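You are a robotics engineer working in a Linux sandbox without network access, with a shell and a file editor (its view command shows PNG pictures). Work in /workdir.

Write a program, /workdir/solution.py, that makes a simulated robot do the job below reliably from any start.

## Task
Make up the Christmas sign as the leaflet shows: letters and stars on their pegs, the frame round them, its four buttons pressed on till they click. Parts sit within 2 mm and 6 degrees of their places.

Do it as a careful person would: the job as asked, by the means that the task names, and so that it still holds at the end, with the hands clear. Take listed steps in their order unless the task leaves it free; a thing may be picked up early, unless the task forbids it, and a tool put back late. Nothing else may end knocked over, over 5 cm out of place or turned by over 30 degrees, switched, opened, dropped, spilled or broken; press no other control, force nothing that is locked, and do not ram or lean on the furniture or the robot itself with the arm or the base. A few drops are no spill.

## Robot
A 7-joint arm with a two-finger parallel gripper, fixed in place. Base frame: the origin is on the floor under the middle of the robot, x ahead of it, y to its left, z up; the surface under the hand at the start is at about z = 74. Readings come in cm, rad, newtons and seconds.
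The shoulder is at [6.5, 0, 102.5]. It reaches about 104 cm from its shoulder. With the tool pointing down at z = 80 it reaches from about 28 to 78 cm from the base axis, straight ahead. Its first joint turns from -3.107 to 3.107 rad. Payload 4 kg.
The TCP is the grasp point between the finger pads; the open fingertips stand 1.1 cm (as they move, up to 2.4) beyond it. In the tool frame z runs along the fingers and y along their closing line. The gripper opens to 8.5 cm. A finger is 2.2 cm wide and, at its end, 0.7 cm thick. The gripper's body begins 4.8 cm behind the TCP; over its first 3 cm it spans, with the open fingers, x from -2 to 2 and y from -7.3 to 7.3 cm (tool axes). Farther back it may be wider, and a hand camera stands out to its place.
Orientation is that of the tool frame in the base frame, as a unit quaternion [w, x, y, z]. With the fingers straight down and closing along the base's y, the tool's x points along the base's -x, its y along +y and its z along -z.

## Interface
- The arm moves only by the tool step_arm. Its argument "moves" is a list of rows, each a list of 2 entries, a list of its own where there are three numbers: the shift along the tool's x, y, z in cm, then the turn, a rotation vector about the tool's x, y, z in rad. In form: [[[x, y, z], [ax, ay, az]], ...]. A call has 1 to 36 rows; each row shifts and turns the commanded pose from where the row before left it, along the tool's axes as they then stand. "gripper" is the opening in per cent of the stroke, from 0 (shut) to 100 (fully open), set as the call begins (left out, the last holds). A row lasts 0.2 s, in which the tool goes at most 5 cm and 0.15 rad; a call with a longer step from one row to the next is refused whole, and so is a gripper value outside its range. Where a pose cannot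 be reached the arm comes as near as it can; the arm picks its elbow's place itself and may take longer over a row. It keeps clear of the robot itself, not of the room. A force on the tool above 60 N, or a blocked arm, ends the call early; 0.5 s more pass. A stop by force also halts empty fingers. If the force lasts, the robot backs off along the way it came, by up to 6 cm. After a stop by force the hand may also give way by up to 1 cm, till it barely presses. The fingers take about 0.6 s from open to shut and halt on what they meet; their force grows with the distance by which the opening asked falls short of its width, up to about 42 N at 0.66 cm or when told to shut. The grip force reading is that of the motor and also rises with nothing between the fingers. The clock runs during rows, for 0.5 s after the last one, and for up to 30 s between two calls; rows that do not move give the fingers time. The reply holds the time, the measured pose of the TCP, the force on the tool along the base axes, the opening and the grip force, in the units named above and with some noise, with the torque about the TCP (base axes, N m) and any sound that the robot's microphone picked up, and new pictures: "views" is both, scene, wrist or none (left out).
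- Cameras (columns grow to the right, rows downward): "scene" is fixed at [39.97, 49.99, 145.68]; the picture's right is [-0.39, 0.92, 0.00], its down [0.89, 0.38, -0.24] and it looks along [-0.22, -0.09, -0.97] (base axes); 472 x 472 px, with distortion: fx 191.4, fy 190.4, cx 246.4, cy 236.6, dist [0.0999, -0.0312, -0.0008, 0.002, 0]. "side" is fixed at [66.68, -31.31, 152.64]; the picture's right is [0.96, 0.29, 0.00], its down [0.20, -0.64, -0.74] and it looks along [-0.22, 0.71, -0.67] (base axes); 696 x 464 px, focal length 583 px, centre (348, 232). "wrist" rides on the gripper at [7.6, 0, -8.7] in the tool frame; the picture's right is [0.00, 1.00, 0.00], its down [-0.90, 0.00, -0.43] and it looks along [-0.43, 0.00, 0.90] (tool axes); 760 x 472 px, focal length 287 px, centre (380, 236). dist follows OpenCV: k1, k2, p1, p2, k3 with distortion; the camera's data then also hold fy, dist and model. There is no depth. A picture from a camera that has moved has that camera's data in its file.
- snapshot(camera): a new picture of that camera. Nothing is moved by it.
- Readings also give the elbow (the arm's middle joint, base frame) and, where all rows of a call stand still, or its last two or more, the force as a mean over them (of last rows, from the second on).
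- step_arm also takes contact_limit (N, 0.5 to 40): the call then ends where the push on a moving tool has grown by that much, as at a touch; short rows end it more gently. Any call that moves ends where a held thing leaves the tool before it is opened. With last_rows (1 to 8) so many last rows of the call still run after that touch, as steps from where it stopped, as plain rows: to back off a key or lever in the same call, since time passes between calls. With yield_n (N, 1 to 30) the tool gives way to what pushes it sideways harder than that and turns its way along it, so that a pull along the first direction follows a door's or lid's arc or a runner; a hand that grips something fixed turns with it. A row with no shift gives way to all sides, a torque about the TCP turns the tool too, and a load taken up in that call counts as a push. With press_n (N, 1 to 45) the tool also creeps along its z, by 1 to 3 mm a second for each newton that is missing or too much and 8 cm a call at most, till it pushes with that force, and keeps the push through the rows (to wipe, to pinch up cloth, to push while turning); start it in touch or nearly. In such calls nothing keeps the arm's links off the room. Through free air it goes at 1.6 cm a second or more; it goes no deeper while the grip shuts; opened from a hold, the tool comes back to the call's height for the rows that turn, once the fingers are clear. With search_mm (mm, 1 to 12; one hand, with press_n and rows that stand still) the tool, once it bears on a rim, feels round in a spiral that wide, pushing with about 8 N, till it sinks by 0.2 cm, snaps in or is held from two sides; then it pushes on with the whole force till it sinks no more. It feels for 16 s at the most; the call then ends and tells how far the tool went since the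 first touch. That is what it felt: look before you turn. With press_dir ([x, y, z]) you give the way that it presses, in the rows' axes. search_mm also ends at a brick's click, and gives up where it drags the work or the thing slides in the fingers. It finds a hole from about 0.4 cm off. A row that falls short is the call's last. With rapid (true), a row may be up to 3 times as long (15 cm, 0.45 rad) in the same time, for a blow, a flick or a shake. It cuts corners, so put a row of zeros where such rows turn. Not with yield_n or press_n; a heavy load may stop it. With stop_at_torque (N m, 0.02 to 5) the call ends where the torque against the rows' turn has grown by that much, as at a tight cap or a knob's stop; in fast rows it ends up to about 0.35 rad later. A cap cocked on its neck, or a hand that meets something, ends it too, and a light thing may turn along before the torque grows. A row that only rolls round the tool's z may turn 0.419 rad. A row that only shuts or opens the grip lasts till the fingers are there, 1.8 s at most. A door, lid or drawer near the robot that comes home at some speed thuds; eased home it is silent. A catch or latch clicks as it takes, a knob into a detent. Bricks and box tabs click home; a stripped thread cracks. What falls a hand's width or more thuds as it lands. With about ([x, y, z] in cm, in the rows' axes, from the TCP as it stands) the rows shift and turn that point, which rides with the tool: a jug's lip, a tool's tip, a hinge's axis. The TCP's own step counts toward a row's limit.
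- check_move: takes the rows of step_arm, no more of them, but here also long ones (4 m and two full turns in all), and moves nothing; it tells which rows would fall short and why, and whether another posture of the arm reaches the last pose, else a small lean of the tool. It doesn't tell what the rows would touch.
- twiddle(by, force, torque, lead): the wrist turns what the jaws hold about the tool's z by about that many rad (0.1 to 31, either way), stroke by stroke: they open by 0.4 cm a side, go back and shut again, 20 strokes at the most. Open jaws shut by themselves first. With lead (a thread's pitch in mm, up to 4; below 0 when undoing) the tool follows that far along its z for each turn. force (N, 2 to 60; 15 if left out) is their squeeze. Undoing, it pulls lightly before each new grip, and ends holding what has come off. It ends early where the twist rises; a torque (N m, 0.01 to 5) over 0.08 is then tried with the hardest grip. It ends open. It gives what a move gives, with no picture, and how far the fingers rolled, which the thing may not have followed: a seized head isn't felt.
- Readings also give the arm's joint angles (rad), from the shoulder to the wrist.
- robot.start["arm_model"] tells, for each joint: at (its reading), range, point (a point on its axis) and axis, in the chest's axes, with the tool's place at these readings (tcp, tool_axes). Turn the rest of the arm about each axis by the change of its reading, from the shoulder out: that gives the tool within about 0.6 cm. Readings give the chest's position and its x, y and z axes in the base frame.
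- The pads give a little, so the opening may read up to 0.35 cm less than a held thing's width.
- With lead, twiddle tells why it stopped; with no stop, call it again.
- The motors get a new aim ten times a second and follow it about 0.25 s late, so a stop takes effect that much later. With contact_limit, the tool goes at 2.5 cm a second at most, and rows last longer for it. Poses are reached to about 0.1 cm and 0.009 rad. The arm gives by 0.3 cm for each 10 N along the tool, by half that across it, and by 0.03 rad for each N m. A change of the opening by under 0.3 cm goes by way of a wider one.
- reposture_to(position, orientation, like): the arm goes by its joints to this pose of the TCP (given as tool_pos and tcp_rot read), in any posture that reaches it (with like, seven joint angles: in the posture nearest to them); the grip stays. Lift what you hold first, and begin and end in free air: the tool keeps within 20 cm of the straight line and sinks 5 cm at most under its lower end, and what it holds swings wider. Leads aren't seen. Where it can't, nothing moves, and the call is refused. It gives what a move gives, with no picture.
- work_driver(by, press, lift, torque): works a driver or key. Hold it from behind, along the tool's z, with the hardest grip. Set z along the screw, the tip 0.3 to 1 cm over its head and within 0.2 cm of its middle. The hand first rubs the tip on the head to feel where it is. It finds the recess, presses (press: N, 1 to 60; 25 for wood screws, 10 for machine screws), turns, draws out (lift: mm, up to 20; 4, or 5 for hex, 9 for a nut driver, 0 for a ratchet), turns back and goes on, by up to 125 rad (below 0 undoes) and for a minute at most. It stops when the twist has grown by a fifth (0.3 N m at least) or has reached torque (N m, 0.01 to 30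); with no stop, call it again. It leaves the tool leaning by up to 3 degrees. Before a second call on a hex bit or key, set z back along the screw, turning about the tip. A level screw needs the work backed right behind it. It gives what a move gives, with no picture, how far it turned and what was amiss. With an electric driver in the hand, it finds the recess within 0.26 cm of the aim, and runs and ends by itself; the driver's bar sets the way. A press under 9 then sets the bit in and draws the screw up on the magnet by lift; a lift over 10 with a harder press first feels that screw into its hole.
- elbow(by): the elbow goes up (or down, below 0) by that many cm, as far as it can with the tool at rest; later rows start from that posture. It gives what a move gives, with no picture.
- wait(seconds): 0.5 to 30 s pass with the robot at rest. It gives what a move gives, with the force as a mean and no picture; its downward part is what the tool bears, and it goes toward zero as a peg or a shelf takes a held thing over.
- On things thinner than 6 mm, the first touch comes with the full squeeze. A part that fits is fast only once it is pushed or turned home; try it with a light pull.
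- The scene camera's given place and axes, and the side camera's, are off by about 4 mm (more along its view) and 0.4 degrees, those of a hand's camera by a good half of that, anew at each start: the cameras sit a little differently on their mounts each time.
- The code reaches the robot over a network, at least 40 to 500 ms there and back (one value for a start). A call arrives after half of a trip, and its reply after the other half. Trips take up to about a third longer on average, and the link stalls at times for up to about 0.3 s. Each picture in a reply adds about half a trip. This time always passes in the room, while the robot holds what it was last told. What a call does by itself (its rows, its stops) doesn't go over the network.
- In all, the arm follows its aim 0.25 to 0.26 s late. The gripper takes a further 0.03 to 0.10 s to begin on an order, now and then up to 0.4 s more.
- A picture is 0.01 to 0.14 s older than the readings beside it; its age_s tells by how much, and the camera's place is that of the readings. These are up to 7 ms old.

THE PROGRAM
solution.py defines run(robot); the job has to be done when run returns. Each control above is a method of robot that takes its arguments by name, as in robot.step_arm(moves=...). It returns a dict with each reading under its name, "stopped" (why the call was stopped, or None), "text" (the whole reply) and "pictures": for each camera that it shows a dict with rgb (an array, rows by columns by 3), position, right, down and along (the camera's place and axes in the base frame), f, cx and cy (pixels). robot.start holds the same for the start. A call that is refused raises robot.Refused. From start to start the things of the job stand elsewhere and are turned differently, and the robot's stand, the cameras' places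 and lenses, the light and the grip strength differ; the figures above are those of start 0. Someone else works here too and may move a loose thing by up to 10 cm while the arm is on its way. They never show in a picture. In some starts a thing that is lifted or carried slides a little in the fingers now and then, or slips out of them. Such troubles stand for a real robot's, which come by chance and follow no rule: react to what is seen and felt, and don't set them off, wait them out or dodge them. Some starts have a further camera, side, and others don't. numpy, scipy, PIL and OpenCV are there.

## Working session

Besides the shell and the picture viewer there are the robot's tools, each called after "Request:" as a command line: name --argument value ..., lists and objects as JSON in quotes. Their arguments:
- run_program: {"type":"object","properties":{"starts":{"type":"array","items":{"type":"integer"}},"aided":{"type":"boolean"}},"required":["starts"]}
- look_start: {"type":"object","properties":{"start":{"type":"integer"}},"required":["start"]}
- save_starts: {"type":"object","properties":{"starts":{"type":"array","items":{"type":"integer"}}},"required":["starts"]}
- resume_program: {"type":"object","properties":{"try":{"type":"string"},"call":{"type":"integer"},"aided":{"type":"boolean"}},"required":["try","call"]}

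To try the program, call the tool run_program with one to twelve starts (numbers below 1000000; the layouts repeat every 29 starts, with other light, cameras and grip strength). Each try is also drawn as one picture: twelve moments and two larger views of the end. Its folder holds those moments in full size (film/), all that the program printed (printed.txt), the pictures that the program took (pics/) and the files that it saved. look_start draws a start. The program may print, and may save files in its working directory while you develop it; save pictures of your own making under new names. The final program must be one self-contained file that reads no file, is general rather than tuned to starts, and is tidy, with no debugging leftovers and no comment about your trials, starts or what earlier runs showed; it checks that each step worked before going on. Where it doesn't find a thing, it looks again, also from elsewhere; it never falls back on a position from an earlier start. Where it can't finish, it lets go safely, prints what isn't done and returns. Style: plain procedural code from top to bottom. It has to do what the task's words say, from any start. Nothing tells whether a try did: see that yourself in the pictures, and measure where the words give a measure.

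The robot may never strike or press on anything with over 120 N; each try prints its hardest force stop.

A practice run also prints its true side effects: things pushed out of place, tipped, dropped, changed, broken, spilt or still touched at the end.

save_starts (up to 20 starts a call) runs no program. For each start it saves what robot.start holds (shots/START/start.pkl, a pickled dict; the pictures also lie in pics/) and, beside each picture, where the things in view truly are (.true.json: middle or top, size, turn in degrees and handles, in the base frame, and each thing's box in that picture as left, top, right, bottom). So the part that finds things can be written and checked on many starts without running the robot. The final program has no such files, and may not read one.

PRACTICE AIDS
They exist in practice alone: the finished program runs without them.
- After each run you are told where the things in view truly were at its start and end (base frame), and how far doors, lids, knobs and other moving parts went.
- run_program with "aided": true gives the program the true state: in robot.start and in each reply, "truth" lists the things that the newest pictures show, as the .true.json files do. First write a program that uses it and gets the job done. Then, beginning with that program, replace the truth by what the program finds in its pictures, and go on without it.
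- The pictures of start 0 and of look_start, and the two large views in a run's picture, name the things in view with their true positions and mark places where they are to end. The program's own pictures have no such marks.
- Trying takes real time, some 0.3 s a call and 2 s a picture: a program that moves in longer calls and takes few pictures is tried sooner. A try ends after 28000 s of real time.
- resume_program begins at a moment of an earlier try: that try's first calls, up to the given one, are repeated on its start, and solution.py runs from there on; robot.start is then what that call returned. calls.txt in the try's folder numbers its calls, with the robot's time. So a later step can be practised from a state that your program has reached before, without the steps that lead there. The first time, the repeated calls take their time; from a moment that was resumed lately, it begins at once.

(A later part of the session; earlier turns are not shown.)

View /tmp/a.png

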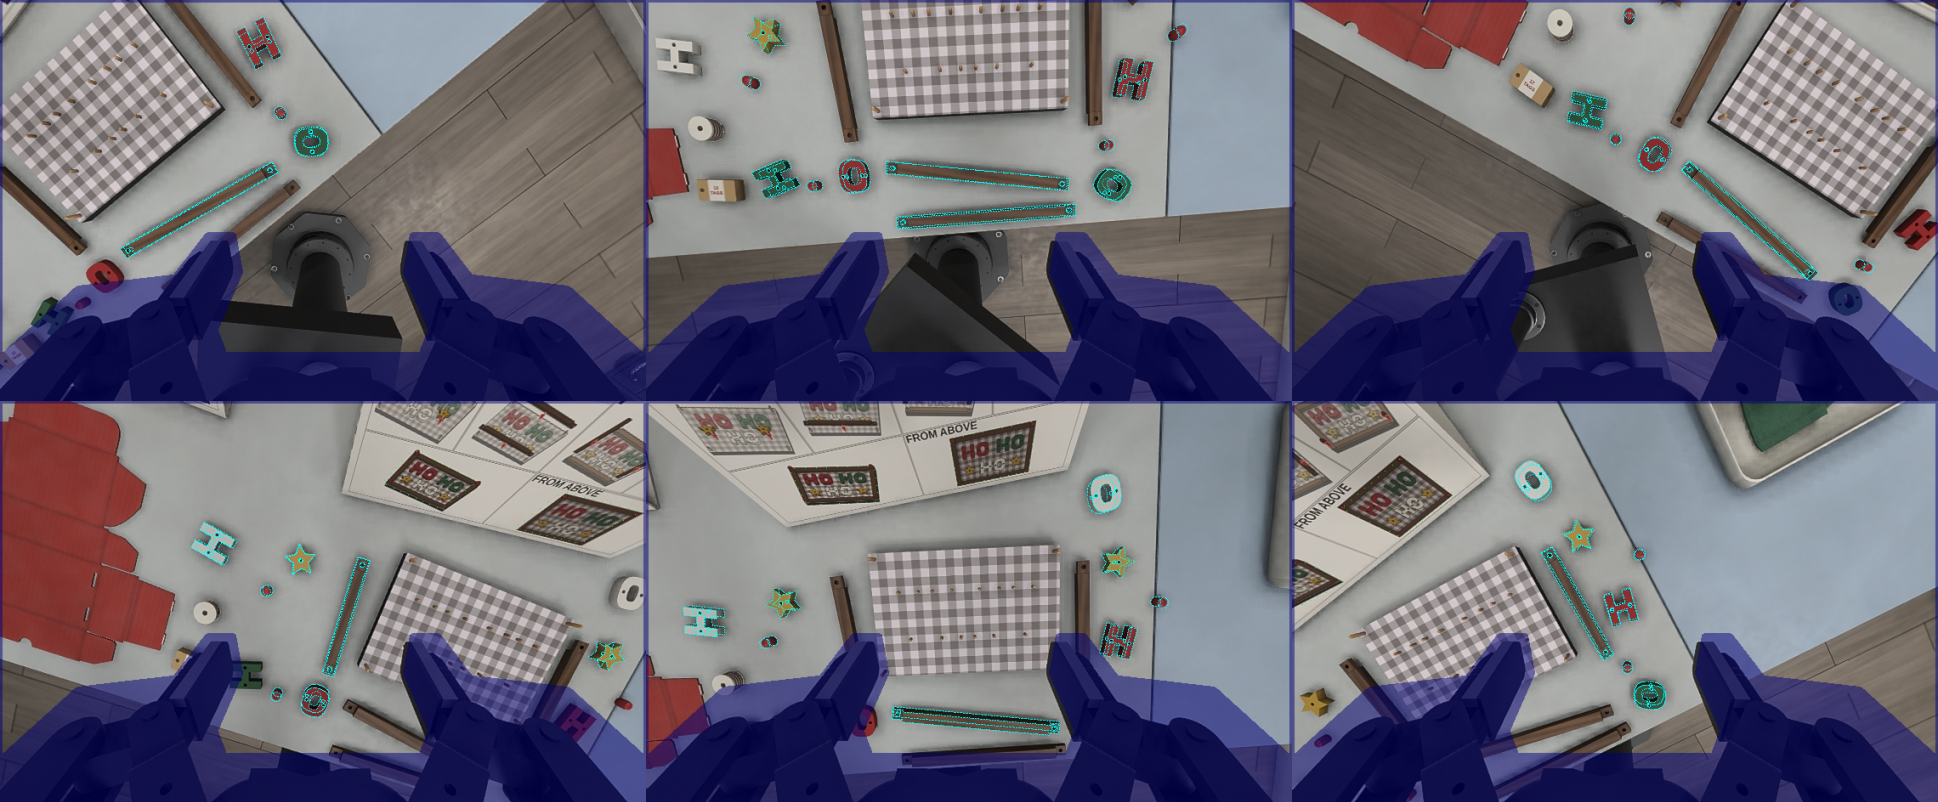

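```bash
cd /workdir; ls; wc -l src/* dev/*; cat src/10_base.py src/20_shapes.py
```

```text
dev
pics
runs
shots
solution.py
src
start0
  143 src/10_base.py
  158 src/20_shapes.py
  214 src/30_see.py
  138 src/40_find.py
   90 src/50_move.py
   54 dev/cal.py
   37 dev/cal2.py
   19 dev/collect.py
   33 dev/g2.py
   23 dev/g3.py
   15 dev/g4.py
   16 dev/geo.py
   18 dev/lib.py
   27 dev/logtail.py
   38 dev/motion.py
   13 dev/t1.py
   21 dev/t2.py
   34 dev/t3.py
   11 dev/truth.py
 1102 total
"""Makes up the HO HO HO sign: letters, stars, frame strips and corner buttons, in the leaflet's order.

Everything is found with the hand camera. Lengths are in cm, angles in rad, poses are 4 x 4 matrices.
A part's own frame has its origin in the middle of its underside.
"""
from itertools import product
from types import SimpleNamespace

import cv2
import numpy as np
from scipy.ndimage import gaussian_filter1d, maximum_filter
from scipy.optimize import least_squares
from scipy.spatial.transform import Rotation

# ---------------------------------------------------------------- the robot and the kit

TABLE = 74.0                    # the table's height, refined when the camera is calibrated
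SHOULDER = np.array([6.0, 0.0, 102.5])
UPPER_ARM, FOREARM, HAND = 42.1, 31.4, 30.95
REACH = 73.1                    # farthest that the wrist is sent from the shoulder
STROKE = 8.5
CAMERA_PLACE, CAMERA_LEAN = (7.6, 0.0, -8.7), 0.445

BOARD_SIZE = (28.0, 19.0, 1.8)
CHECK = 1.25                    # side of a gingham square
THICK = 1.2                     # of letters, stars and strips
PEG_HEIGHT, POST_HEIGHT = 1.0, 2.1
LEAFLET_SIZE, LEAFLET_LEAN = (42.6, 30.2), 0.52
UP = np.array([0.0, 0.0, 1.0])


# ---------------------------------------------------------------- poses

def pose_of(position=(0, 0, 0), turn=(0, 0, 0)):
    pose = np.eye(4)
    pose[:3, :3] = Rotation.from_rotvec(turn).as_matrix()
    pose[:3, 3] = position
    return pose


def flat_pose(x, y, z, yaw):
    return pose_of((x, y, z), (0, 0, yaw))


def inverse(pose):
    return np.linalg.inv(pose)


def carry(pose, points):
    return np.asarray(points) @ pose[:3, :3].T + pose[:3, 3]


def shifted(pose, shift):
    return pose_of(shift) @ pose


def turn_of(pose):
    return Rotation.from_matrix(pose[:3, :3]).as_rotvec()


def yaw_of(pose):
    return np.arctan2(pose[1, 0], pose[0, 0])


def slope_of(pose):
    return np.arccos(np.clip(pose[2, 2], -1, 1))


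def apart(a, b):
    """The distance and the angle between two poses."""
    between = inverse(a) @ b
    return np.linalg.norm(between[:3, 3]), np.linalg.norm(turn_of(between))


def wrap(angle):
    return (angle + np.pi) % (2 * np.pi) - np.pi


def unit(vectors):
    return vectors / np.maximum(np.linalg.norm(vectors, axis=-1, keepdims=True), 1e-9)


def heading(angle):
    return np.array([np.cos(angle), np.sin(angle), 0.0])


def azimuth_of(position):
    return np.arctan2(position[1] - SHOULDER[1], position[0] - SHOULDER[0])


def tool_pose(position, yaw, tilt=0.0, roll=0.0):
    """The tool pointing down with its camera towards yaw; tilt swings the fingers to that side."""
    pose = pose_of(position)
    pose[:3, :3] = Rotation.from_euler("ZYX", [yaw, -tilt, np.pi + roll]).as_matrix()
    return pose


def tool_angles(pose):
    yaw, tilt, roll = Rotation.from_matrix(pose[:3, :3]).as_euler("ZYX")
    return yaw, -tilt, wrap(roll - np.pi)


def nominal_mount():
    """The hand camera in the tool's frame; its axes are the picture's right, down and along."""
    mount = pose_of(CAMERA_PLACE)
    c, s = np.cos(CAMERA_LEAN), np.sin(CAMERA_LEAN)
    mount[:3, :3] = np.array([[0, 1, 0], [-c, 0, -s], [-s, 0, c]]).T
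    return mount


def finger_tip(opening):
    """How far the fingertips stand beyond the TCP."""
    return 2.41 - 5.7 + np.sqrt(5.7 ** 2 - (opening / 2 - 0.65) ** 2)


def wrist_of(pose):
    return pose[:3, 3] - HAND * pose[:3, 2]


def posture_for(pose):
    """The seven joint angles that give this tool pose with the elbow up, or None out of reach."""
    wrist = wrist_of(pose)
    span = np.linalg.norm(wrist - SHOULDER)
    if not 30 < span <= REACH:
        return None
    azimuth = azimuth_of(wrist)
    rise = np.arcsin((wrist[2] - SHOULDER[2]) / span)
    lift = np.arccos((UPPER_ARM ** 2 + span ** 2 - FOREARM ** 2) / (2 * UPPER_ARM * span))
    elbow = np.arccos((span ** 2 - UPPER_ARM ** 2 - FOREARM ** 2) / (2 * UPPER_ARM * FOREARM))
    pitch = rise + lift - elbow
    forearm = np.cos(pitch) * heading(azimuth) + np.sin(pitch) * UP
    across = heading(azimuth + np.pi / 2)
    x, z = pose[:3, 0], pose[:3, 2]
    hinge = unit(np.cross(forearm, z))
    twist = np.arctan2(-forearm @ np.cross(across, hinge), across @ hinge)
    bend = np.arccos(np.clip(forearm @ z, -1, 1))
    spin = np.arctan2(x @ hinge, x @ np.cross(z, hinge))
    return [azimuth, np.pi / 2 - rise - lift, 0.0, elbow, twist, bend, spin]


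def reachable(pose):
    joints = posture_for(pose)
    return joints is not None and abs(joints[4]) < 2.0 and 0.25 < joints[5] < 1.98 and abs(joints[6]) < 2.5
# ---------------------------------------------------------------- the shapes of the kit

GRID = 0.04                     # cell of the distance tables


def oval(half_x, half_y, power=2.0, centre=(0.0, 0.0), count=48):
    angles = np.linspace(0, 2 * np.pi, count, endpoint=False)
    c, s = np.cos(angles), np.sin(angles)
    radii = (np.abs(c / half_x) ** power + np.abs(s / half_y) ** power) ** (-1 / power)
    return np.c_[radii * c, radii * s] + centre


def oblong(half_x, half_y):
    return np.array([(-half_x, -half_y), (half_x, -half_y), (half_x, half_y), (-half_x, half_y)])


def along_polygon(corners, spacing):
    """Points along a closed polygon, and the normals on its right-hand side."""
    points, normals = [], []
    for a, b in zip(corners, np.roll(corners, -1, axis=0)):
        count = max(1, round(np.linalg.norm(b - a) / spacing))
        points += [a + (b - a) * (k + 0.5) / count for k in range(count)]
        normals += [unit(np.array([b[1] - a[1], a[0] - b[0]]))] * count
    return np.array(points), np.array(normals)


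def make_shape(outer, openings=(), holes=(), hole_radius=0.27, height=THICK, turns=2, tab=None):
    """A flat part: its edges as points with outward normals, and a table of distances from it.

    tab is where a strip's half-thick ends begin, and their lower and upper face.
    """
    rims = [oval(hole_radius, hole_radius, centre=hole, count=12)[::-1] for hole in holes]
    pieces = [along_polygon(ring, 0.2) for ring in [outer, *(o[::-1] for o in openings), *rims]]
    edge, normal = (np.concatenate(column) for column in zip(*pieces))
    half = np.abs(outer).max(axis=0) + 2.0
    solid = np.zeros(np.round(2 * half[::-1] / GRID).astype(int), np.uint8)
    cv2.fillPoly(solid, [np.round((ring + half) / GRID).astype(np.int32) for ring in [outer, *openings]], 1)
    distance = GRID * (cv2.distanceTransform(1 - solid, cv2.DIST_L2, 5) - cv2.distanceTransform(solid, cv2.DIST_L2, 5))
    shape = SimpleNamespace(edge=edge, normal=np.c_[normal, np.zeros(len(normal))], half=half, distance=distance,
                            rim=np.arange(len(edge)) >= len(edge) - 12 * len(holes), height=height, turns=turns,
                            tab=tab or (np.inf, 0.0, height), radius=np.linalg.norm(outer, axis=1).max(),
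                            holes=np.array(holes, float).reshape(-1, 2), profile=None)
    inner = (edge - 0.4 * normal)[~shape.rim][::3]
    for hole in holes:
        inner = inner[np.linalg.norm(inner - hole, axis=1) > hole_radius + 0.15]
    shape.face = np.c_[inner, faces_at(shape, inner[:, 0])[1]]
    shape.hull = np.concatenate([np.c_[edge, z] for z in faces_at(shape, edge[:, 0])])
    return shape


def faces_at(shape, x):
    """The heights of the lower and the upper face at these x."""
    on_tab = np.abs(x) > shape.tab[0]
    return np.where(on_tab, shape.tab[1], 0.0), np.where(on_tab, shape.tab[2], shape.height)


def outline_distance(shape, points):
    """How far points lie outside the part's outline, seen from above (below zero inside)."""
    inside = np.clip(points[..., :2], -shape.half + GRID, shape.half - 2 * GRID)
    cells = np.round((inside + shape.half) / GRID).astype(int)
    return shape.distance[cells[..., 1], cells[..., 0]] + np.linalg.norm(points[..., :2] - inside, axis=-1)


def solid_distance(shape, points):
    low, high = faces_at(shape, points[..., 0])
    return np.maximum(outline_distance(shape, points), np.maximum(points[..., 2] - high, low - points[..., 2]))


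def make_shapes():
    h_half = np.array([(0.8, -0.55), (0.8, -2.5), (2.1, -2.5), (2.1, 2.5), (0.8, 2.5), (0.8, 0.55)])
    star = np.array([(2.4 if k % 2 == 0 else 1.2) * heading(np.pi / 2 + k * np.pi / 5)[:2] for k in range(10)])
    pair = [(-1.45, 0.0), (1.45, 0.0)]
    shapes = {
        "H": make_shape(np.r_[h_half, -h_half], holes=pair),
        "O": make_shape(oval(2.08, 2.48, 2.7), [oval(0.8, 1.28, 2.7, count=28)], pair),
        "star": make_shape(star, holes=[(0.0, 0.0)], turns=5),
        "long strip": make_shape(oblong(14.0, 0.9), (), [(-13.1, 0), (13.1, 0)], 0.36, tab=(12.2, 0.0, 0.6)),
        "short strip": make_shape(oblong(9.5, 0.9), (), [(-8.6, 0), (8.6, 0)], 0.36, tab=(7.7, 0.6, 1.2)),
        "button": make_shape(oval(0.8, 0.8, count=24), height=1.5, turns=0),
        "board": make_shape(oblong(BOARD_SIZE[0] / 2, BOARD_SIZE[1] / 2), height=BOARD_SIZE[2]),
    }
    profile = [(0.72, 0.0), (0.8, 0.1), (0.8, 1.0), (0.62, 1.35), (0.3, 1.47)]
    shapes["button"].profile = np.concatenate([np.c_[oval(r, r, count=36), np.full(36, z)] for r, z in profile])
    return shapes


SHAPES = make_shapes()


def board_places():
    """The leaflet's steps: for each, the kind and colour of its parts and their places on the board."""
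    def place(kind, colour, x, y, yaw=0.0, z=0.0):
        return SimpleNamespace(kind=kind, colour=colour, shape=SHAPES[kind], filled=False,
                               pose=flat_pose(x, y, BOARD_SIZE[2] + z, yaw))
    words = [("red", -6.0, 3.6), ("green", 6.0, 3.6), ("white", 0.0, -3.6)]
    steps = [[place("H", colour, x - 2.5, y), place("O", colour, x + 2.5, y)] for colour, x, y in words]
    steps.append([place("star", "yellow", x, -3.6) for x in (-8.7, 8.7)])
    steps.append([place("long strip", "brown", 0.0, y) for y in (8.6, -8.6)])
    steps.append([place("short strip", "brown", x, 0.0, np.pi / 2) for x in (-13.1, 13.1)])
    steps.append([place("button", "red", x, y, z=THICK) for y in (8.6, -8.6) for x in (-13.1, 13.1)])
    return steps


def pegs_of(place):
    """The feet of the pegs or posts that a place has, on the board, and their height."""
    holes = place.shape.holes if len(place.shape.holes) else np.zeros((1, 2))
    feet = carry(place.pose, np.c_[holes, np.zeros(len(holes))])
    feet[:, 2] = BOARD_SIZE[2]
    return feet, PEG_HEIGHT if place.kind in ("H", "O", "star") else POST_HEIGHT


def gingham_edges():
    """Points on the lines of the gingham, with normals from the light side to the dark."""
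    left, top, level = -BOARD_SIZE[0] / 2, BOARD_SIZE[1] / 2, BOARD_SIZE[2]
    points, normals = [], []
    for column, row in product(range(22), range(15)):
        points.append((left + CHECK * (column + 1), top - CHECK * (row + 0.5), level))
        normals.append(((-1) ** column, 0, 0))
        if row < 14:
            points.append((left + CHECK * (column + 0.5), top - CHECK * (row + 1), level))
            normals.append((0, -(-1) ** row, 0))
    normals = np.array(normals, float)
    return np.array(points), np.cross(UP, normals), normals


def leaflet_edges():
    """Points round the leaflet's two pictures of the finished sign, with normals towards their insides."""
    prints = [[(-14.0, 8.55), (-4.7, 6.65), (-6.35, 1.2), (-15.8, 3.15)],
              [(5.1, 8.0), (15.35, 8.0), (15.35, 1.1), (5.1, 1.1)]]
    points, normals = (np.concatenate(c) for c in zip(*(along_polygon(np.array(p), 1.2) for p in prints)))
    sheet = np.array([[1, 0, 0], [0, np.sin(LEAFLET_LEAN), np.cos(LEAFLET_LEAN)]])
    return points @ sheet, (normals[:, ::-1] * (-1, 1)) @ sheet, normals @ sheet


GINGHAM, LEAFLET = gingham_edges(), leaflet_edges()


def finger_points(opening):
    """Points on the pads and fingers, in the tool's frame."""
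    gap, tip = opening / 2, finger_tip(opening)
    points = [(x, gap + y, tip - back) for x in np.linspace(-1.1, 1.1, 5) for y in (0.0, 0.75)
              for back in (0.0, 0.5, 1.2, 2.5)]
    points += [(x, gap + 1.3, tip - back) for x in (-0.7, 0.0, 0.7) for back in (0.6, 1.2, 2.5)]
    return np.concatenate([np.array(points) * (1, side, 1) for side in (1, -1)])


def body_points(opening):
    """Points on the rest of the hand, the cameras and the wrist, in the tool's frame."""
    gap, tip = opening / 2, finger_tip(opening)
    points = [(x, gap + y, tip - back) for x in (-1.5, 1.5) for y, back in ((1.4, 3.2), (3.3, 4.1))]
    points += [(x, min(7.3, gap + 5.0), z) for x in (-2.0, 2.0) for z in (-6.0, -9.0)]
    points += [(x, 2.2, z) for x in (5.5, 10.0) for z in (-7.8, -12.5)]
    points += [(9.0, 4.6, z) for z in (-15.0, -22.0)]
    points += [(4.7 * np.cos(a), 4.7 * np.sin(a), z) for a in np.linspace(0, np.pi, 5)
               for z in (-7.5, -13.0, -19.0, -25.0, -33.0)]
    return np.concatenate([np.array(points) * (1, side, 1) for side in (1, -1)])
```

```bash
cd /workdir; cat src/30_see.py src/40_find.py src/50_move.py
```

```text
# ---------------------------------------------------------------- measuring in a picture

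def ramp(values, low, high):
    return np.clip((values - low) / (high - low), 0, 1).astype(np.float32)


def colour_maps(rgb):
    """For each colour of the kit, a picture that is about 1 on it and 0 elsewhere; white is brightness."""
    r, g, b = cv2.split(cv2.GaussianBlur(rgb, (0, 0), 0.5))
    value = (r + g + b) / 3
    redness, yellowness, warmth = (r - g) / (r + g + 20), (g - b) / (g + b + 20), (r - b) / (r + b + 20)
    return {
        "red": ramp(redness, 0.16, 0.36),
        "green": ramp((g - np.maximum(r, b)) / (2 * g + 20), 0.01, 0.10) * ramp(-redness, 0.03, 0.10),
        "yellow": ramp(yellowness, 0.13, 0.27) * ramp(redness, -0.03, 0.02),
        "brown": (ramp(warmth, 0.04, 0.17) * ramp(-redness, -0.32, -0.22) * ramp(-yellowness, -0.26, -0.19)
                  * ramp(-value / np.percentile(value, 85), -0.9, -0.7)),
        "white": np.log(value + 10) / 0.2,
        "wood": ramp(warmth, 0.12, 0.22),
        "plain": ramp(-np.abs(warmth) - np.abs(redness), -0.28, -0.2),
    }


def make_view(picture, tool, mount, opening):
    rgb = picture["rgb"].astype(np.float32)
    view = SimpleNamespace(rgb=rgb, maps=colour_maps(rgb), tool=tool, camera=tool @ mount, focal=picture["f"],
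                           centre=np.array([picture["cx"], picture["cy"]]) - 0.5)
    view.in_picture = np.zeros(rgb.shape[:2], np.uint8)
    view.in_picture[3:-3, 3:-3] = 1
    palm = [(x, y, z) for x in (-3.4, 3.0) for y in (-3.9, 3.9) for z in (-5.8, -8.0)]
    cover(view, view.in_picture, carry(tool, palm))
    view.clear = view.in_picture.copy()
    gap, tip = opening / 2, finger_tip(opening)
    pad = [(x, gap + y, tip - back) for x in (-1.15, 1.15) for y in (0, 1.2) for back in (0.1, 4.0)]
    links = [(x, y, z) for x in (-1.7, 1.9) for y, z in
             ((gap, tip - 3.6), (gap + 3.3, tip - 4.2), (gap / 4 + 0.2, -6.5), (min(7.3, gap + 5.0), -7.0))]
    for piece, side in product((pad, links), (1, -1)):
        cover(view, view.clear, carry(tool, np.array(piece) * (1, side, 1)))
    return view


def project(view, points):
    local = (np.asarray(points) - view.camera[:3, 3]) @ view.camera[:3, :3]
    return view.centre + view.focal * local[..., :2] / np.maximum(local[..., 2:], 0.5)


def pick(image, pixels):
    """The picture's values at these pixels; zero beyond its border."""
    flat = pixels.reshape(-1, 2).astype(np.float32)
    rows = np.concatenate([flat, np.zeros((1024 - len(flat) % 1024, 2), np.float32)]).reshape(-1, 1024, 2)
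    values = cv2.remap(image, rows, None, cv2.INTER_LINEAR)
    return values.reshape(-1, *image.shape[2:])[:len(flat)].reshape(pixels.shape[:-1] + image.shape[2:])


def cover(view, mask, points):
    """Strikes out of the mask what a convex body with these points hides."""
    hull = cv2.convexHull(np.clip(project(view, points), -5000, 5000).round().astype(np.int32))
    cv2.fillConvexPoly(mask, hull, 0)
    cv2.polylines(mask, [hull], True, 0, 5)


def seen_edges(shape, colour, eye):
    """The edges by which a part shows from a point of its frame: points, tangents, normals, hole rims."""
    if shape.profile is not None:
        rays = shape.profile - eye
        sight = unit(rays.mean(axis=0))
        across = unit(np.cross(sight, (0.3, 0.7, 0.1)))
        flat = rays @ np.array([across, np.cross(sight, across)]).T / (rays @ sight)[:, None]
        corners = shape.profile[cv2.convexHull(flat.astype(np.float32), returnPoints=False)[:, 0]]
        closed = np.r_[corners, corners[:1]]
        way = np.r_[0, np.cumsum(np.linalg.norm(np.cross(np.diff(closed, axis=0), sight), axis=1))]
        points = np.array([np.interp(np.linspace(0, way[-1], 40, endpoint=False), way, c) for c in closed.T]).T
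        tangents = unit(np.roll(points, -1, axis=0) - np.roll(points, 1, axis=0))
        normals = unit(np.cross(tangents, sight))
        normals *= np.sign((normals * (points - points.mean(axis=0))).sum(axis=1))[:, None]
        return points, tangents, normals, np.zeros(len(points), bool)
    low, high = faces_at(shape, shape.edge[:, 0])
    side_shows = ((eye[:2] - shape.edge) * shape.normal[:, :2]).sum(axis=1) > 0
    by_top = shape.rim | (colour == "white")
    points = np.c_[shape.edge, np.where(side_shows & ~by_top, low, high)]
    beside = points + 0.15 * shape.normal
    levels = np.linspace(0.05, shape.height - 0.05, 5)[:, None, None]
    rays = eye + (beside - eye) * (levels - eye[2]) / (beside[:, 2:] - eye[2])
    slant = np.linalg.norm(eye[:2] - shape.edge, axis=1) / abs(eye[2])
    keep = np.where(shape.rim, slant * (high - low) > 0.3, by_top | (solid_distance(shape, rays).min(axis=0) > 0))
    return points[keep], np.cross(UP, shape.normal[keep]), shape.normal[keep], shape.rim[keep]


def find_edges(view, pose, edges, colour, mask, reach):
    """Looks across each model edge for the real one: where the colour ends, within reach pixels."""
    points, tangents, normals = edges[:3]
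    rims = edges[3] if len(edges) > 3 else np.zeros(len(points), bool)
    pixels = project(view, carry(pose, points))
    along = unit(project(view, carry(pose, points + 0.01 * tangents)) - pixels)
    across = along[:, ::-1] * (1, -1)
    outward = project(view, carry(pose, points + 0.01 * normals)) - pixels
    across *= np.where((across * outward).sum(axis=1) < 0, -1, 1)[:, None]
    offsets = np.arange(-reach - 2.5, reach + 2.6, 0.5)
    lines = pixels[:, None] + across[:, None] * offsets[:, None]
    lines = lines + along[:, None] * np.array([-0.8, 0.0, 0.8])[:, None, None, None]
    level = np.where(rims[:, None], pick(view.maps["white"], lines).mean(axis=0) / 2,
                     pick(view.maps[colour], lines).mean(axis=0))
    fall = -gaussian_filter1d(level, 2.0, axis=1, order=1) * 5
    sharp = np.linalg.norm(gaussian_filter1d(pick(view.rgb, lines).mean(axis=0), 1.3, axis=1, order=1), axis=2)
    rating = np.minimum(fall, 0.6) * (1 + 0.15 * np.minimum(fall, 2)) * (1 - 0.25 * (offsets / reach) ** 2)
    best = np.where(np.abs(offsets) <= reach, rating, -np.inf).argmax(axis=1)
    peak = np.where(np.abs(offsets - offsets[best, None]) <= 1.0, sharp, 0).argmax(axis=1)
    index = np.arange(len(points))
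    before, middle, after = (sharp[index, peak + k] for k in (-1, 0, 1))
    offset = offsets[peak] + 0.5 * np.clip((before - after) / np.minimum(2 * (before - 2 * middle + after), -1e-6), -1, 1)
    visible = pick(mask, pixels) > 0
    return SimpleNamespace(points=points, normals=normals, pixels=pixels + across * offset[:, None], across=across,
                           offset=offset, visible=visible, found=visible & (fall[index, best] > 0.12))


def edge_gaps(view, pose, edges):
    """How many pixels the model's edges lie outside those that were found."""
    gaps = project(view, carry(pose, edges.points[edges.found])) - edges.pixels[edges.found]
    return (gaps * edges.across[edges.found]).sum(axis=1)


def tamed(gaps, scale):
    return np.sign(gaps) * np.sqrt(np.log1p((gaps / scale) ** 2))


def fit_edges(view, pose, edges_from, colour, mask, freedom, reaches, pivot=None):
    """Moves a model onto its edges in the picture. freedom is how far it may shift along and turn about
    the axes of pivot (or its own). Gives the pose and, for each edge point, whether it lies on an edge."""
    pivot = pose if pivot is None else pivot
    start, guess = inverse(pivot) @ pose, np.zeros(7)

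    def moved(x):
        return pivot @ pose_of(x[:3] * freedom[:3], x[3:6] * freedom[3:]) @ start

    for reach in (*reaches, None):
        pose = moved(guess)
        edges = find_edges(view, pose, edges_from(carry(inverse(pose), view.camera[:3, 3])), colour, mask, reach or 2)
        if reach is None or edges.found.sum() < 8:
            break
        guess = least_squares(lambda x: np.r_[tamed(edge_gaps(view, moved(x), edges) - 0.03 * x[6], reach / 3), x],
                              guess, method="lm", xtol=1e-4, ftol=1e-4, max_nfev=120).x
    edges.good = edges.found & (np.abs(edges.offset) < 1.0)
    return pose, edges


def fit_part(view, part, pose, freedom, reaches=(5, 3, 2), mask=None, pivot=None):
    """The part's pose near a first guess, how well it matches there (0 to 1) and the share of it in sight."""
    pose, edges = fit_edges(view, pose, lambda eye: seen_edges(part.shape, part.colour, eye), part.colour,
                            view.clear if mask is None else mask, np.array(freedom), reaches, pivot)
    if edges.visible.sum() < 12:
        return pose, 0.0, 0.0
    sides = np.round(np.arctan2(edges.normals[:, 1], edges.normals[:, 0]) / (np.pi / 2)).astype(int) % 4
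    worst = min((edges.good[edges.visible & (sides == k)].mean() for k in range(4)
                 if (edges.visible & (sides == k)).sum() > 4), default=0.0)
    match = min(edges.good[edges.visible].mean(), worst + 0.35, face_colour(view, part, pose, mask) + 0.2)
    return pose, match, edges.visible.mean()


def face_colour(view, part, pose, mask=None):
    """The share of the part's upper face that has its colour in the picture."""
    pixels = project(view, carry(pose, part.shape.face))
    pixels = pixels[pick(view.clear if mask is None else mask, pixels) > 0]
    if len(pixels) < 3:
        return 0.0
    level = pick(view.maps[part.colour], pixels)
    if part.colour != "white":
        return (level > 0.35).mean()
    even = (np.abs(level - np.median(level)) < 0.5) & (level > np.percentile(view.maps["white"][::8, ::8], 70) - 2.0)
    return (even & (pick(view.maps["plain"], pixels) > 0.5)).mean()


def best_guesses(view, edges, colour, poses, width, count=1, mask=None):
    """Of many poses, those at which the colour changes most across the model's edges."""
    points, normals = edges[0], edges[2]
    keep = np.linspace(0, len(points) - 1, min(len(points), 70)).astype(int)
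    pair = np.stack([points[keep] - width * normals[keep], points[keep] + width * normals[keep]])
    ratings = []
    for batch in np.array_split(poses, len(poses) // 3000 + 1):
        pixels = project(view, np.einsum("hij,spj->shpi", batch[:, :3, :3], pair) + batch[None, :, None, :3, 3])
        inner, outer = pick(view.maps[colour], pixels)
        visible = pick(view.clear if mask is None else mask, pixels).min(axis=0)
        ratings.append((np.clip(inner - outer, -1, 1) * visible).mean(axis=1))
    return poses[np.argsort(-np.concatenate(ratings))[:count]]


def from_above(view, image, centre, half, level, cell):
    """The picture laid flat on a level plane round a centre, where it's clear of the hand, and the cells' places."""
    steps = np.arange(-half, half, cell)
    places = np.stack([*np.meshgrid(centre[0] + steps, centre[1] + steps), np.full((len(steps),) * 2, level)], axis=-1)
    pixels = project(view, places)
    return pick(image, pixels), pick(view.clear, pixels).astype(np.float32), places


def local_contrast(level, clear, width):
    mean = cv2.GaussianBlur(level * clear, (0, 0), width) / (cv2.GaussianBlur(clear, (0, 0), width) + 1e-3)
    return np.tanh(2 * (level - mean))


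def match_turned(image, places, cell, pattern, radius, yaws, least, count):
    """Slides a pattern over the flat picture at each yaw; gives the best peaks as poses."""
    steps = cell * np.arange(-int(radius / cell), int(radius / cell) + 1)
    grid = np.stack([*np.meshgrid(steps, steps), np.zeros((len(steps),) * 2)], axis=-1)
    best, best_yaw = np.full(image.shape, -1.0), np.zeros(image.shape)
    for yaw in yaws:
        weights = pattern(carry(flat_pose(0, 0, 0, -yaw), grid))
        weights = np.where(weights > 0, weights / weights[weights > 0].sum(), -weights / weights[weights < 0].sum())
        rating = cv2.filter2D(image, -1, weights.astype(np.float32), borderType=cv2.BORDER_CONSTANT)
        best_yaw[rating > best] = yaw
        best = np.maximum(best, rating)
    peaks = np.argwhere((best == maximum_filter(best, int(2.0 / cell))) & (best > least))
    peaks = sorted(map(tuple, peaks), key=lambda peak: -best[peak])[:count]
    return [flat_pose(*places[peak], best_yaw[peak]) for peak in peaks]


# ---------------------------------------------------------------- finding things in a picture

LYING = (1.0, 1.0, 0.0, 0.0, 0.0, 0.3)


def part_guesses(view, part, centre, half, floor, count):
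    """Where such a part may lie flat at this height, by its colour and outline."""
    shape, white = part.shape, part.colour == "white"
    cell = 0.25 if shape.radius > 5 else 0.16
    level = floor + (shape.height if white else shape.height / 2)
    image, clear, places = from_above(view, view.maps[part.colour], centre, half + shape.radius, level, cell)
    if white:
        plain = from_above(view, view.maps["plain"], centre, half + shape.radius, level, cell)[0]
        image = np.minimum(local_contrast(image, clear, 1.2 / cell), 2 * plain - 1) / 1.5

    def pattern(points):
        distance = outline_distance(shape, points)
        ends = 1 + 4.0 * (shape.radius > 5) * (np.abs(points[..., 0]) > shape.radius - 1.0)
        return ends * (1.0 * (distance < -0.1) - ((distance > 0.15) & (distance < (0.6 if white else 1.0))))

    period = 2 * np.pi / shape.turns if shape.turns else 0.01
    yaws = np.arange(0, period, 0.45 / shape.radius)
    guesses = match_turned(image * clear, places, cell, pattern, shape.radius + 1.2, yaws, 0.3, count)
    return [shifted(guess, (floor - level) * UP) for guess in guesses]


def find_parts(job, view, part, centre, half, count=6):
    """Parts of this kind that lie flat on the table round a centre, each with its match."""
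    found = []
    for guess in part_guesses(view, part, centre, half, job.table, count):
        if leaflet_hides(job, view, guess[:3, 3]):
            continue
        pose, match, in_sight = fit_part(view, part, guess, LYING)
        ends = project(view, carry(pose, part.shape.hull[np.abs(part.shape.hull[:, 0]) > part.shape.radius - 0.3]))
        whole = in_sight > 0.7 and (part.shape.radius < 5 or pick(view.clear, ends).mean() > 0.9)
        on_board = outline_distance(SHAPES["board"], carry(inverse(job.board), pose[:3, 3])) < 0.3
        if match > 0.7 and whole and not on_board:
            found.append((match, pose))
    return found


def leaflet_hides(job, view, point):
    if job.leaflet is None:
        return False
    sight = np.linspace(point, view.camera[:3, 3], 60)
    return leaflet_distance(job, sight).min() < 0.0


def leaflet_distance(job, points):
    """How far points are from the leaflet with its stand."""
    x, y, z = np.moveaxis(carry(inverse(job.leaflet), points), -1, 0)
    before = z * np.sin(LEAFLET_LEAN) - y * np.cos(LEAFLET_LEAN)
    above = z - LEAFLET_SIZE[1] * np.cos(LEAFLET_LEAN)
    return np.maximum.reduce([before, above, np.abs(x) - LEAFLET_SIZE[0] / 2, y - 20.0])


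def find_leaflet(job, view):
    """The pose of the middle of the leaflet's lower edge, with y away from its reader, or None."""
    azimuth = azimuth_of(job.board[:3, 3])
    centre = job.board[:3, 3] * (1, 1, 0) + 18 * heading(azimuth) + job.table * UP
    steps = np.arange(-26.0, 26.1, 1.3)
    shifts = np.array([pose_of(centre + (x, y, 0)) for x, y in product(steps, steps)])
    turns = np.array([flat_pose(0, 0, 0, azimuth - np.pi / 2 + turn) for turn in np.arange(-1.1, 1.11, 0.08)])
    poses = (shifts[:, None] @ turns[None]).reshape(-1, 4, 4)
    soft = SimpleNamespace(**{**vars(view), "maps": {"white": cv2.GaussianBlur(view.maps["white"], (0, 0), 3) / 4}})
    for guess in best_guesses(soft, LEAFLET, "white", poses, 1.1, 5):
        pose, edges = fit_edges(view, guess, lambda eye: LEAFLET, "white", view.clear, np.array(LYING), (9, 6, 4, 2))
        if (edges.found & (np.abs(edges.offset) < 1.6)).mean() > 0.7:
            return pose
    return None


def bare_board(job, view, board):
    """Where the picture shows the gingham: not behind the hand, a held part or the parts on the board."""
    mask = view.clear.copy()
    for place in job.places:
        if place.filled:
            cover(view, mask, carry(board @ place.pose, place.shape.hull[::3]))
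    if job.held is not None:
        cover(view, mask, carry(view.tool @ job.held.in_hand, job.held.shape.hull[::3]))
    return mask


def board_marks(job, view, board):
    """How many of the pegs and parts on the board are in sight, and how many of them show where they should."""
    mask = view.clear.copy()
    if job.held is not None:
        cover(view, mask, carry(view.tool @ job.held.in_hand, job.held.shape.hull[::3]))
    bare, results = bare_board(job, view, board), []
    for place in job.places:
        if place.filled and place.shape.radius < 5:
            if pick(mask, project(view, carry(board @ place.pose, place.shape.face))).mean() > 0.6:
                results.append(face_colour(view, place, board @ place.pose, mask) > 0.75)
        elif not place.filled and place.shape.radius < 5:
            feet, height = pegs_of(place)
            pixels = project(view, carry(board, feet + (height - 0.3) * UP))
            results += list(pick(view.maps["wood"], pixels[pick(bare, pixels) > 0]) > 0.5)
    return len(results), sum(results)


def fit_board(job, view, board, reaches=(6, 3, 2)):
    """The board's pose near a first guess as this picture has it, with its edges; None if it isn't there."""
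    freedom = np.array([1.0, 1.0, 0.3, 0.01, 0.01, 0.1])
    board, edges = fit_edges(view, board, lambda eye: GINGHAM, "white", bare_board(job, view, board), freedom, reaches)
    in_sight, shown = board_marks(job, view, board)
    if edges.good.sum() < max(25, 0.6 * edges.visible.sum()) or in_sight < 2 or shown < 0.7 * in_sight:
        return None
    return SimpleNamespace(pose=board, edges=edges, marks=shown)


def find_board(job, view, centre, half):
    """Searches the picture round a centre for the gingham, and tells by the pegs which way round it lies."""
    cell, level = 0.25, job.table + BOARD_SIZE[2]
    image, clear, places = from_above(view, view.maps["white"], centre, half + 15, level, cell)
    plain = from_above(view, view.maps["plain"], centre, half + 15, level, cell)[0]

    def pattern(points):
        x, y = points[..., 0] + BOARD_SIZE[0] / 2, BOARD_SIZE[1] / 2 - points[..., 1]
        inside = (x > 0) & (x < BOARD_SIZE[0]) & (y > 0) & (y < BOARD_SIZE[1])
        return inside * (np.sin(np.pi * x / CHECK) + np.sin(np.pi * y / CHECK))

    image = local_contrast(image, clear * plain, 1.5 / cell) * clear * plain
    for guess in match_turned(image, places, cell, pattern, 17.0, np.arange(0, np.pi, 0.045), 0.12, 1):
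        guess = shifted(guess, -BOARD_SIZE[2] * UP)
        guess = fit_edges(view, guess, lambda eye: GINGHAM, "white", view.clear, np.array(LYING), (4, 2))[0]
        half_turn = flat_pose(*((23 * CHECK - BOARD_SIZE[0]), (BOARD_SIZE[1] - 15 * CHECK)), 0, np.pi)
        poses = [way @ pose_of((2 * CHECK * i, 2 * CHECK * j, 0)) for way in (guess, guess @ half_turn)
                 for i, j in product(range(-3, 4), range(-3, 4))]
        fitted = fit_board(job, view, max(poses, key=lambda pose: board_marks(job, view, pose)[1]), (3, 2))
        if fitted is not None and fitted.marks >= 5:
            return fitted
    return None


def laid_flat(job, pose):
    return flat_pose(pose[0, 3], pose[1, 3], job.table, yaw_of(pose))


# ---------------------------------------------------------------- moving the arm

def note_reply(job, reply):
    w, x, y, z = reply["tcp_rot"]
    job.reply = reply
    job.tool = pose_of(reply["tool_pos"], Rotation.from_quat([x, y, z, w]).as_rotvec())
    job.opening = reply["opening"]


def line_to(start, goal, step):
    """Evenly spaced poses on the straight way to the goal."""
    turn = turn_of(inverse(start) @ goal)
    shift = goal[:3, 3] - start[:3, 3]
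    count = int(np.ceil(max(np.linalg.norm(shift) / step, np.linalg.norm(turn) / 0.13, 1e-6)))
    return [shifted(start @ pose_of(turn=turn * k / count), shift * k / count) for k in range(1, count + 1)]


def send(job, poses, rest=0, opening=None, picture=False, **options):
    """Takes the tool through the poses and lets it rest for some rows. Tells whether it got there."""
    poses = list(poses)
    poses += [poses[-1] if poses else job.aim] * rest
    if opening is not None:
        options["gripper"] = float(np.clip(100 * opening / STROKE, 0, 100))
    while poses:
        batch, poses = poses[:36], poses[36:]
        steps = [inverse(a) @ b for a, b in zip([job.aim] + batch, batch)]
        rows = [[step[:3, 3].round(5).tolist(), turn_of(step).round(6).tolist()] for step in steps]
        views = "wrist" if picture and not poses else "none"
        note_reply(job, job.robot.step_arm(moves=rows, views=views, **options))
        options.pop("gripper", None)
        if job.reply["stopped"] or "out of reach" in job.reply["text"] or "stopped in row" in job.reply["text"]:
            job.aim = job.tool.copy()
            return False
        job.aim = batch[-1]
    return True


def take_view(job):
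    """The newest hand camera picture with what is needed to measure in it."""
    if "wrist" not in job.reply.get("pictures", {}):
        send(job, [], rest=2, picture=True)
    return make_view(job.reply["pictures"]["wrist"], job.tool, job.mount, job.opening)


def polar_of(pose):
    azimuth = azimuth_of(pose[:3, 3])
    yaw, tilt, roll = tool_angles(pose)
    radius = np.linalg.norm((pose[:3, 3] - SHOULDER)[:2])
    return np.array([azimuth, radius, pose[2, 3], wrap(yaw - azimuth), tilt, roll])


def pose_from_polar(polar):
    """The pose for these polar figures, drawn in towards the robot where it would be out of reach."""
    azimuth, radius, height, spin, tilt, roll = polar
    position = SHOULDER * (1, 1, 0) + radius * heading(azimuth) + height * UP
    pose = tool_pose(position, azimuth + spin, tilt, roll)
    for _ in range(4):
        excess = np.linalg.norm(wrist_of(pose) - SHOULDER) - REACH
        pose = shifted(pose, -max(excess, 0) * heading(azimuth))
    return pose


def polar_path(corners, step=4.0):
    """Poses along an arc round the robot from one set of polar figures to the next."""
    poses = []
    for a, b in zip(corners, corners[1:]):
        change = b - a
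        length = np.linalg.norm([change[0] * max(a[1], b[1]), change[1], change[2]])
        turn = np.linalg.norm([change[0] + change[3], change[4], change[5]])
        count = int(np.ceil(max(length / step, turn / 0.12, 1e-6)))
        poses += [pose_from_polar(a + change * k / count) for k in range(1, count + 1)]
    return poses


def in_short_steps(start, poses):
    return [pose for a, b in zip([start] + poses, poses) for pose in line_to(a, b, 4.8)]


def look_pose(spot, height, spin=0.0, tilt=0.3):
    """The tool pose that puts the camera at this height straight over a spot of the table."""
    pose = tool_pose((0, 0, 0), azimuth_of(spot) + spin, tilt)
    return shifted(pose, np.array([spot[0], spot[1], TABLE + height]) - carry(pose, CAMERA_PLACE))


def take_posture(job, pose):
    """Brings the arm to the pose by its joints, with the elbow up."""
    x, y, z, w = Rotation.from_matrix(pose[:3, :3]).as_quat()
    note_reply(job, job.robot.reposture_to(position=pose[:3, 3].tolist(), orientation=[w, x, y, z],
                                           like=[float(angle) for angle in posture_for(pose)]))
    job.aim = pose if apart(pose, job.tool)[0] < 0.5 else job.tool.copy()
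```

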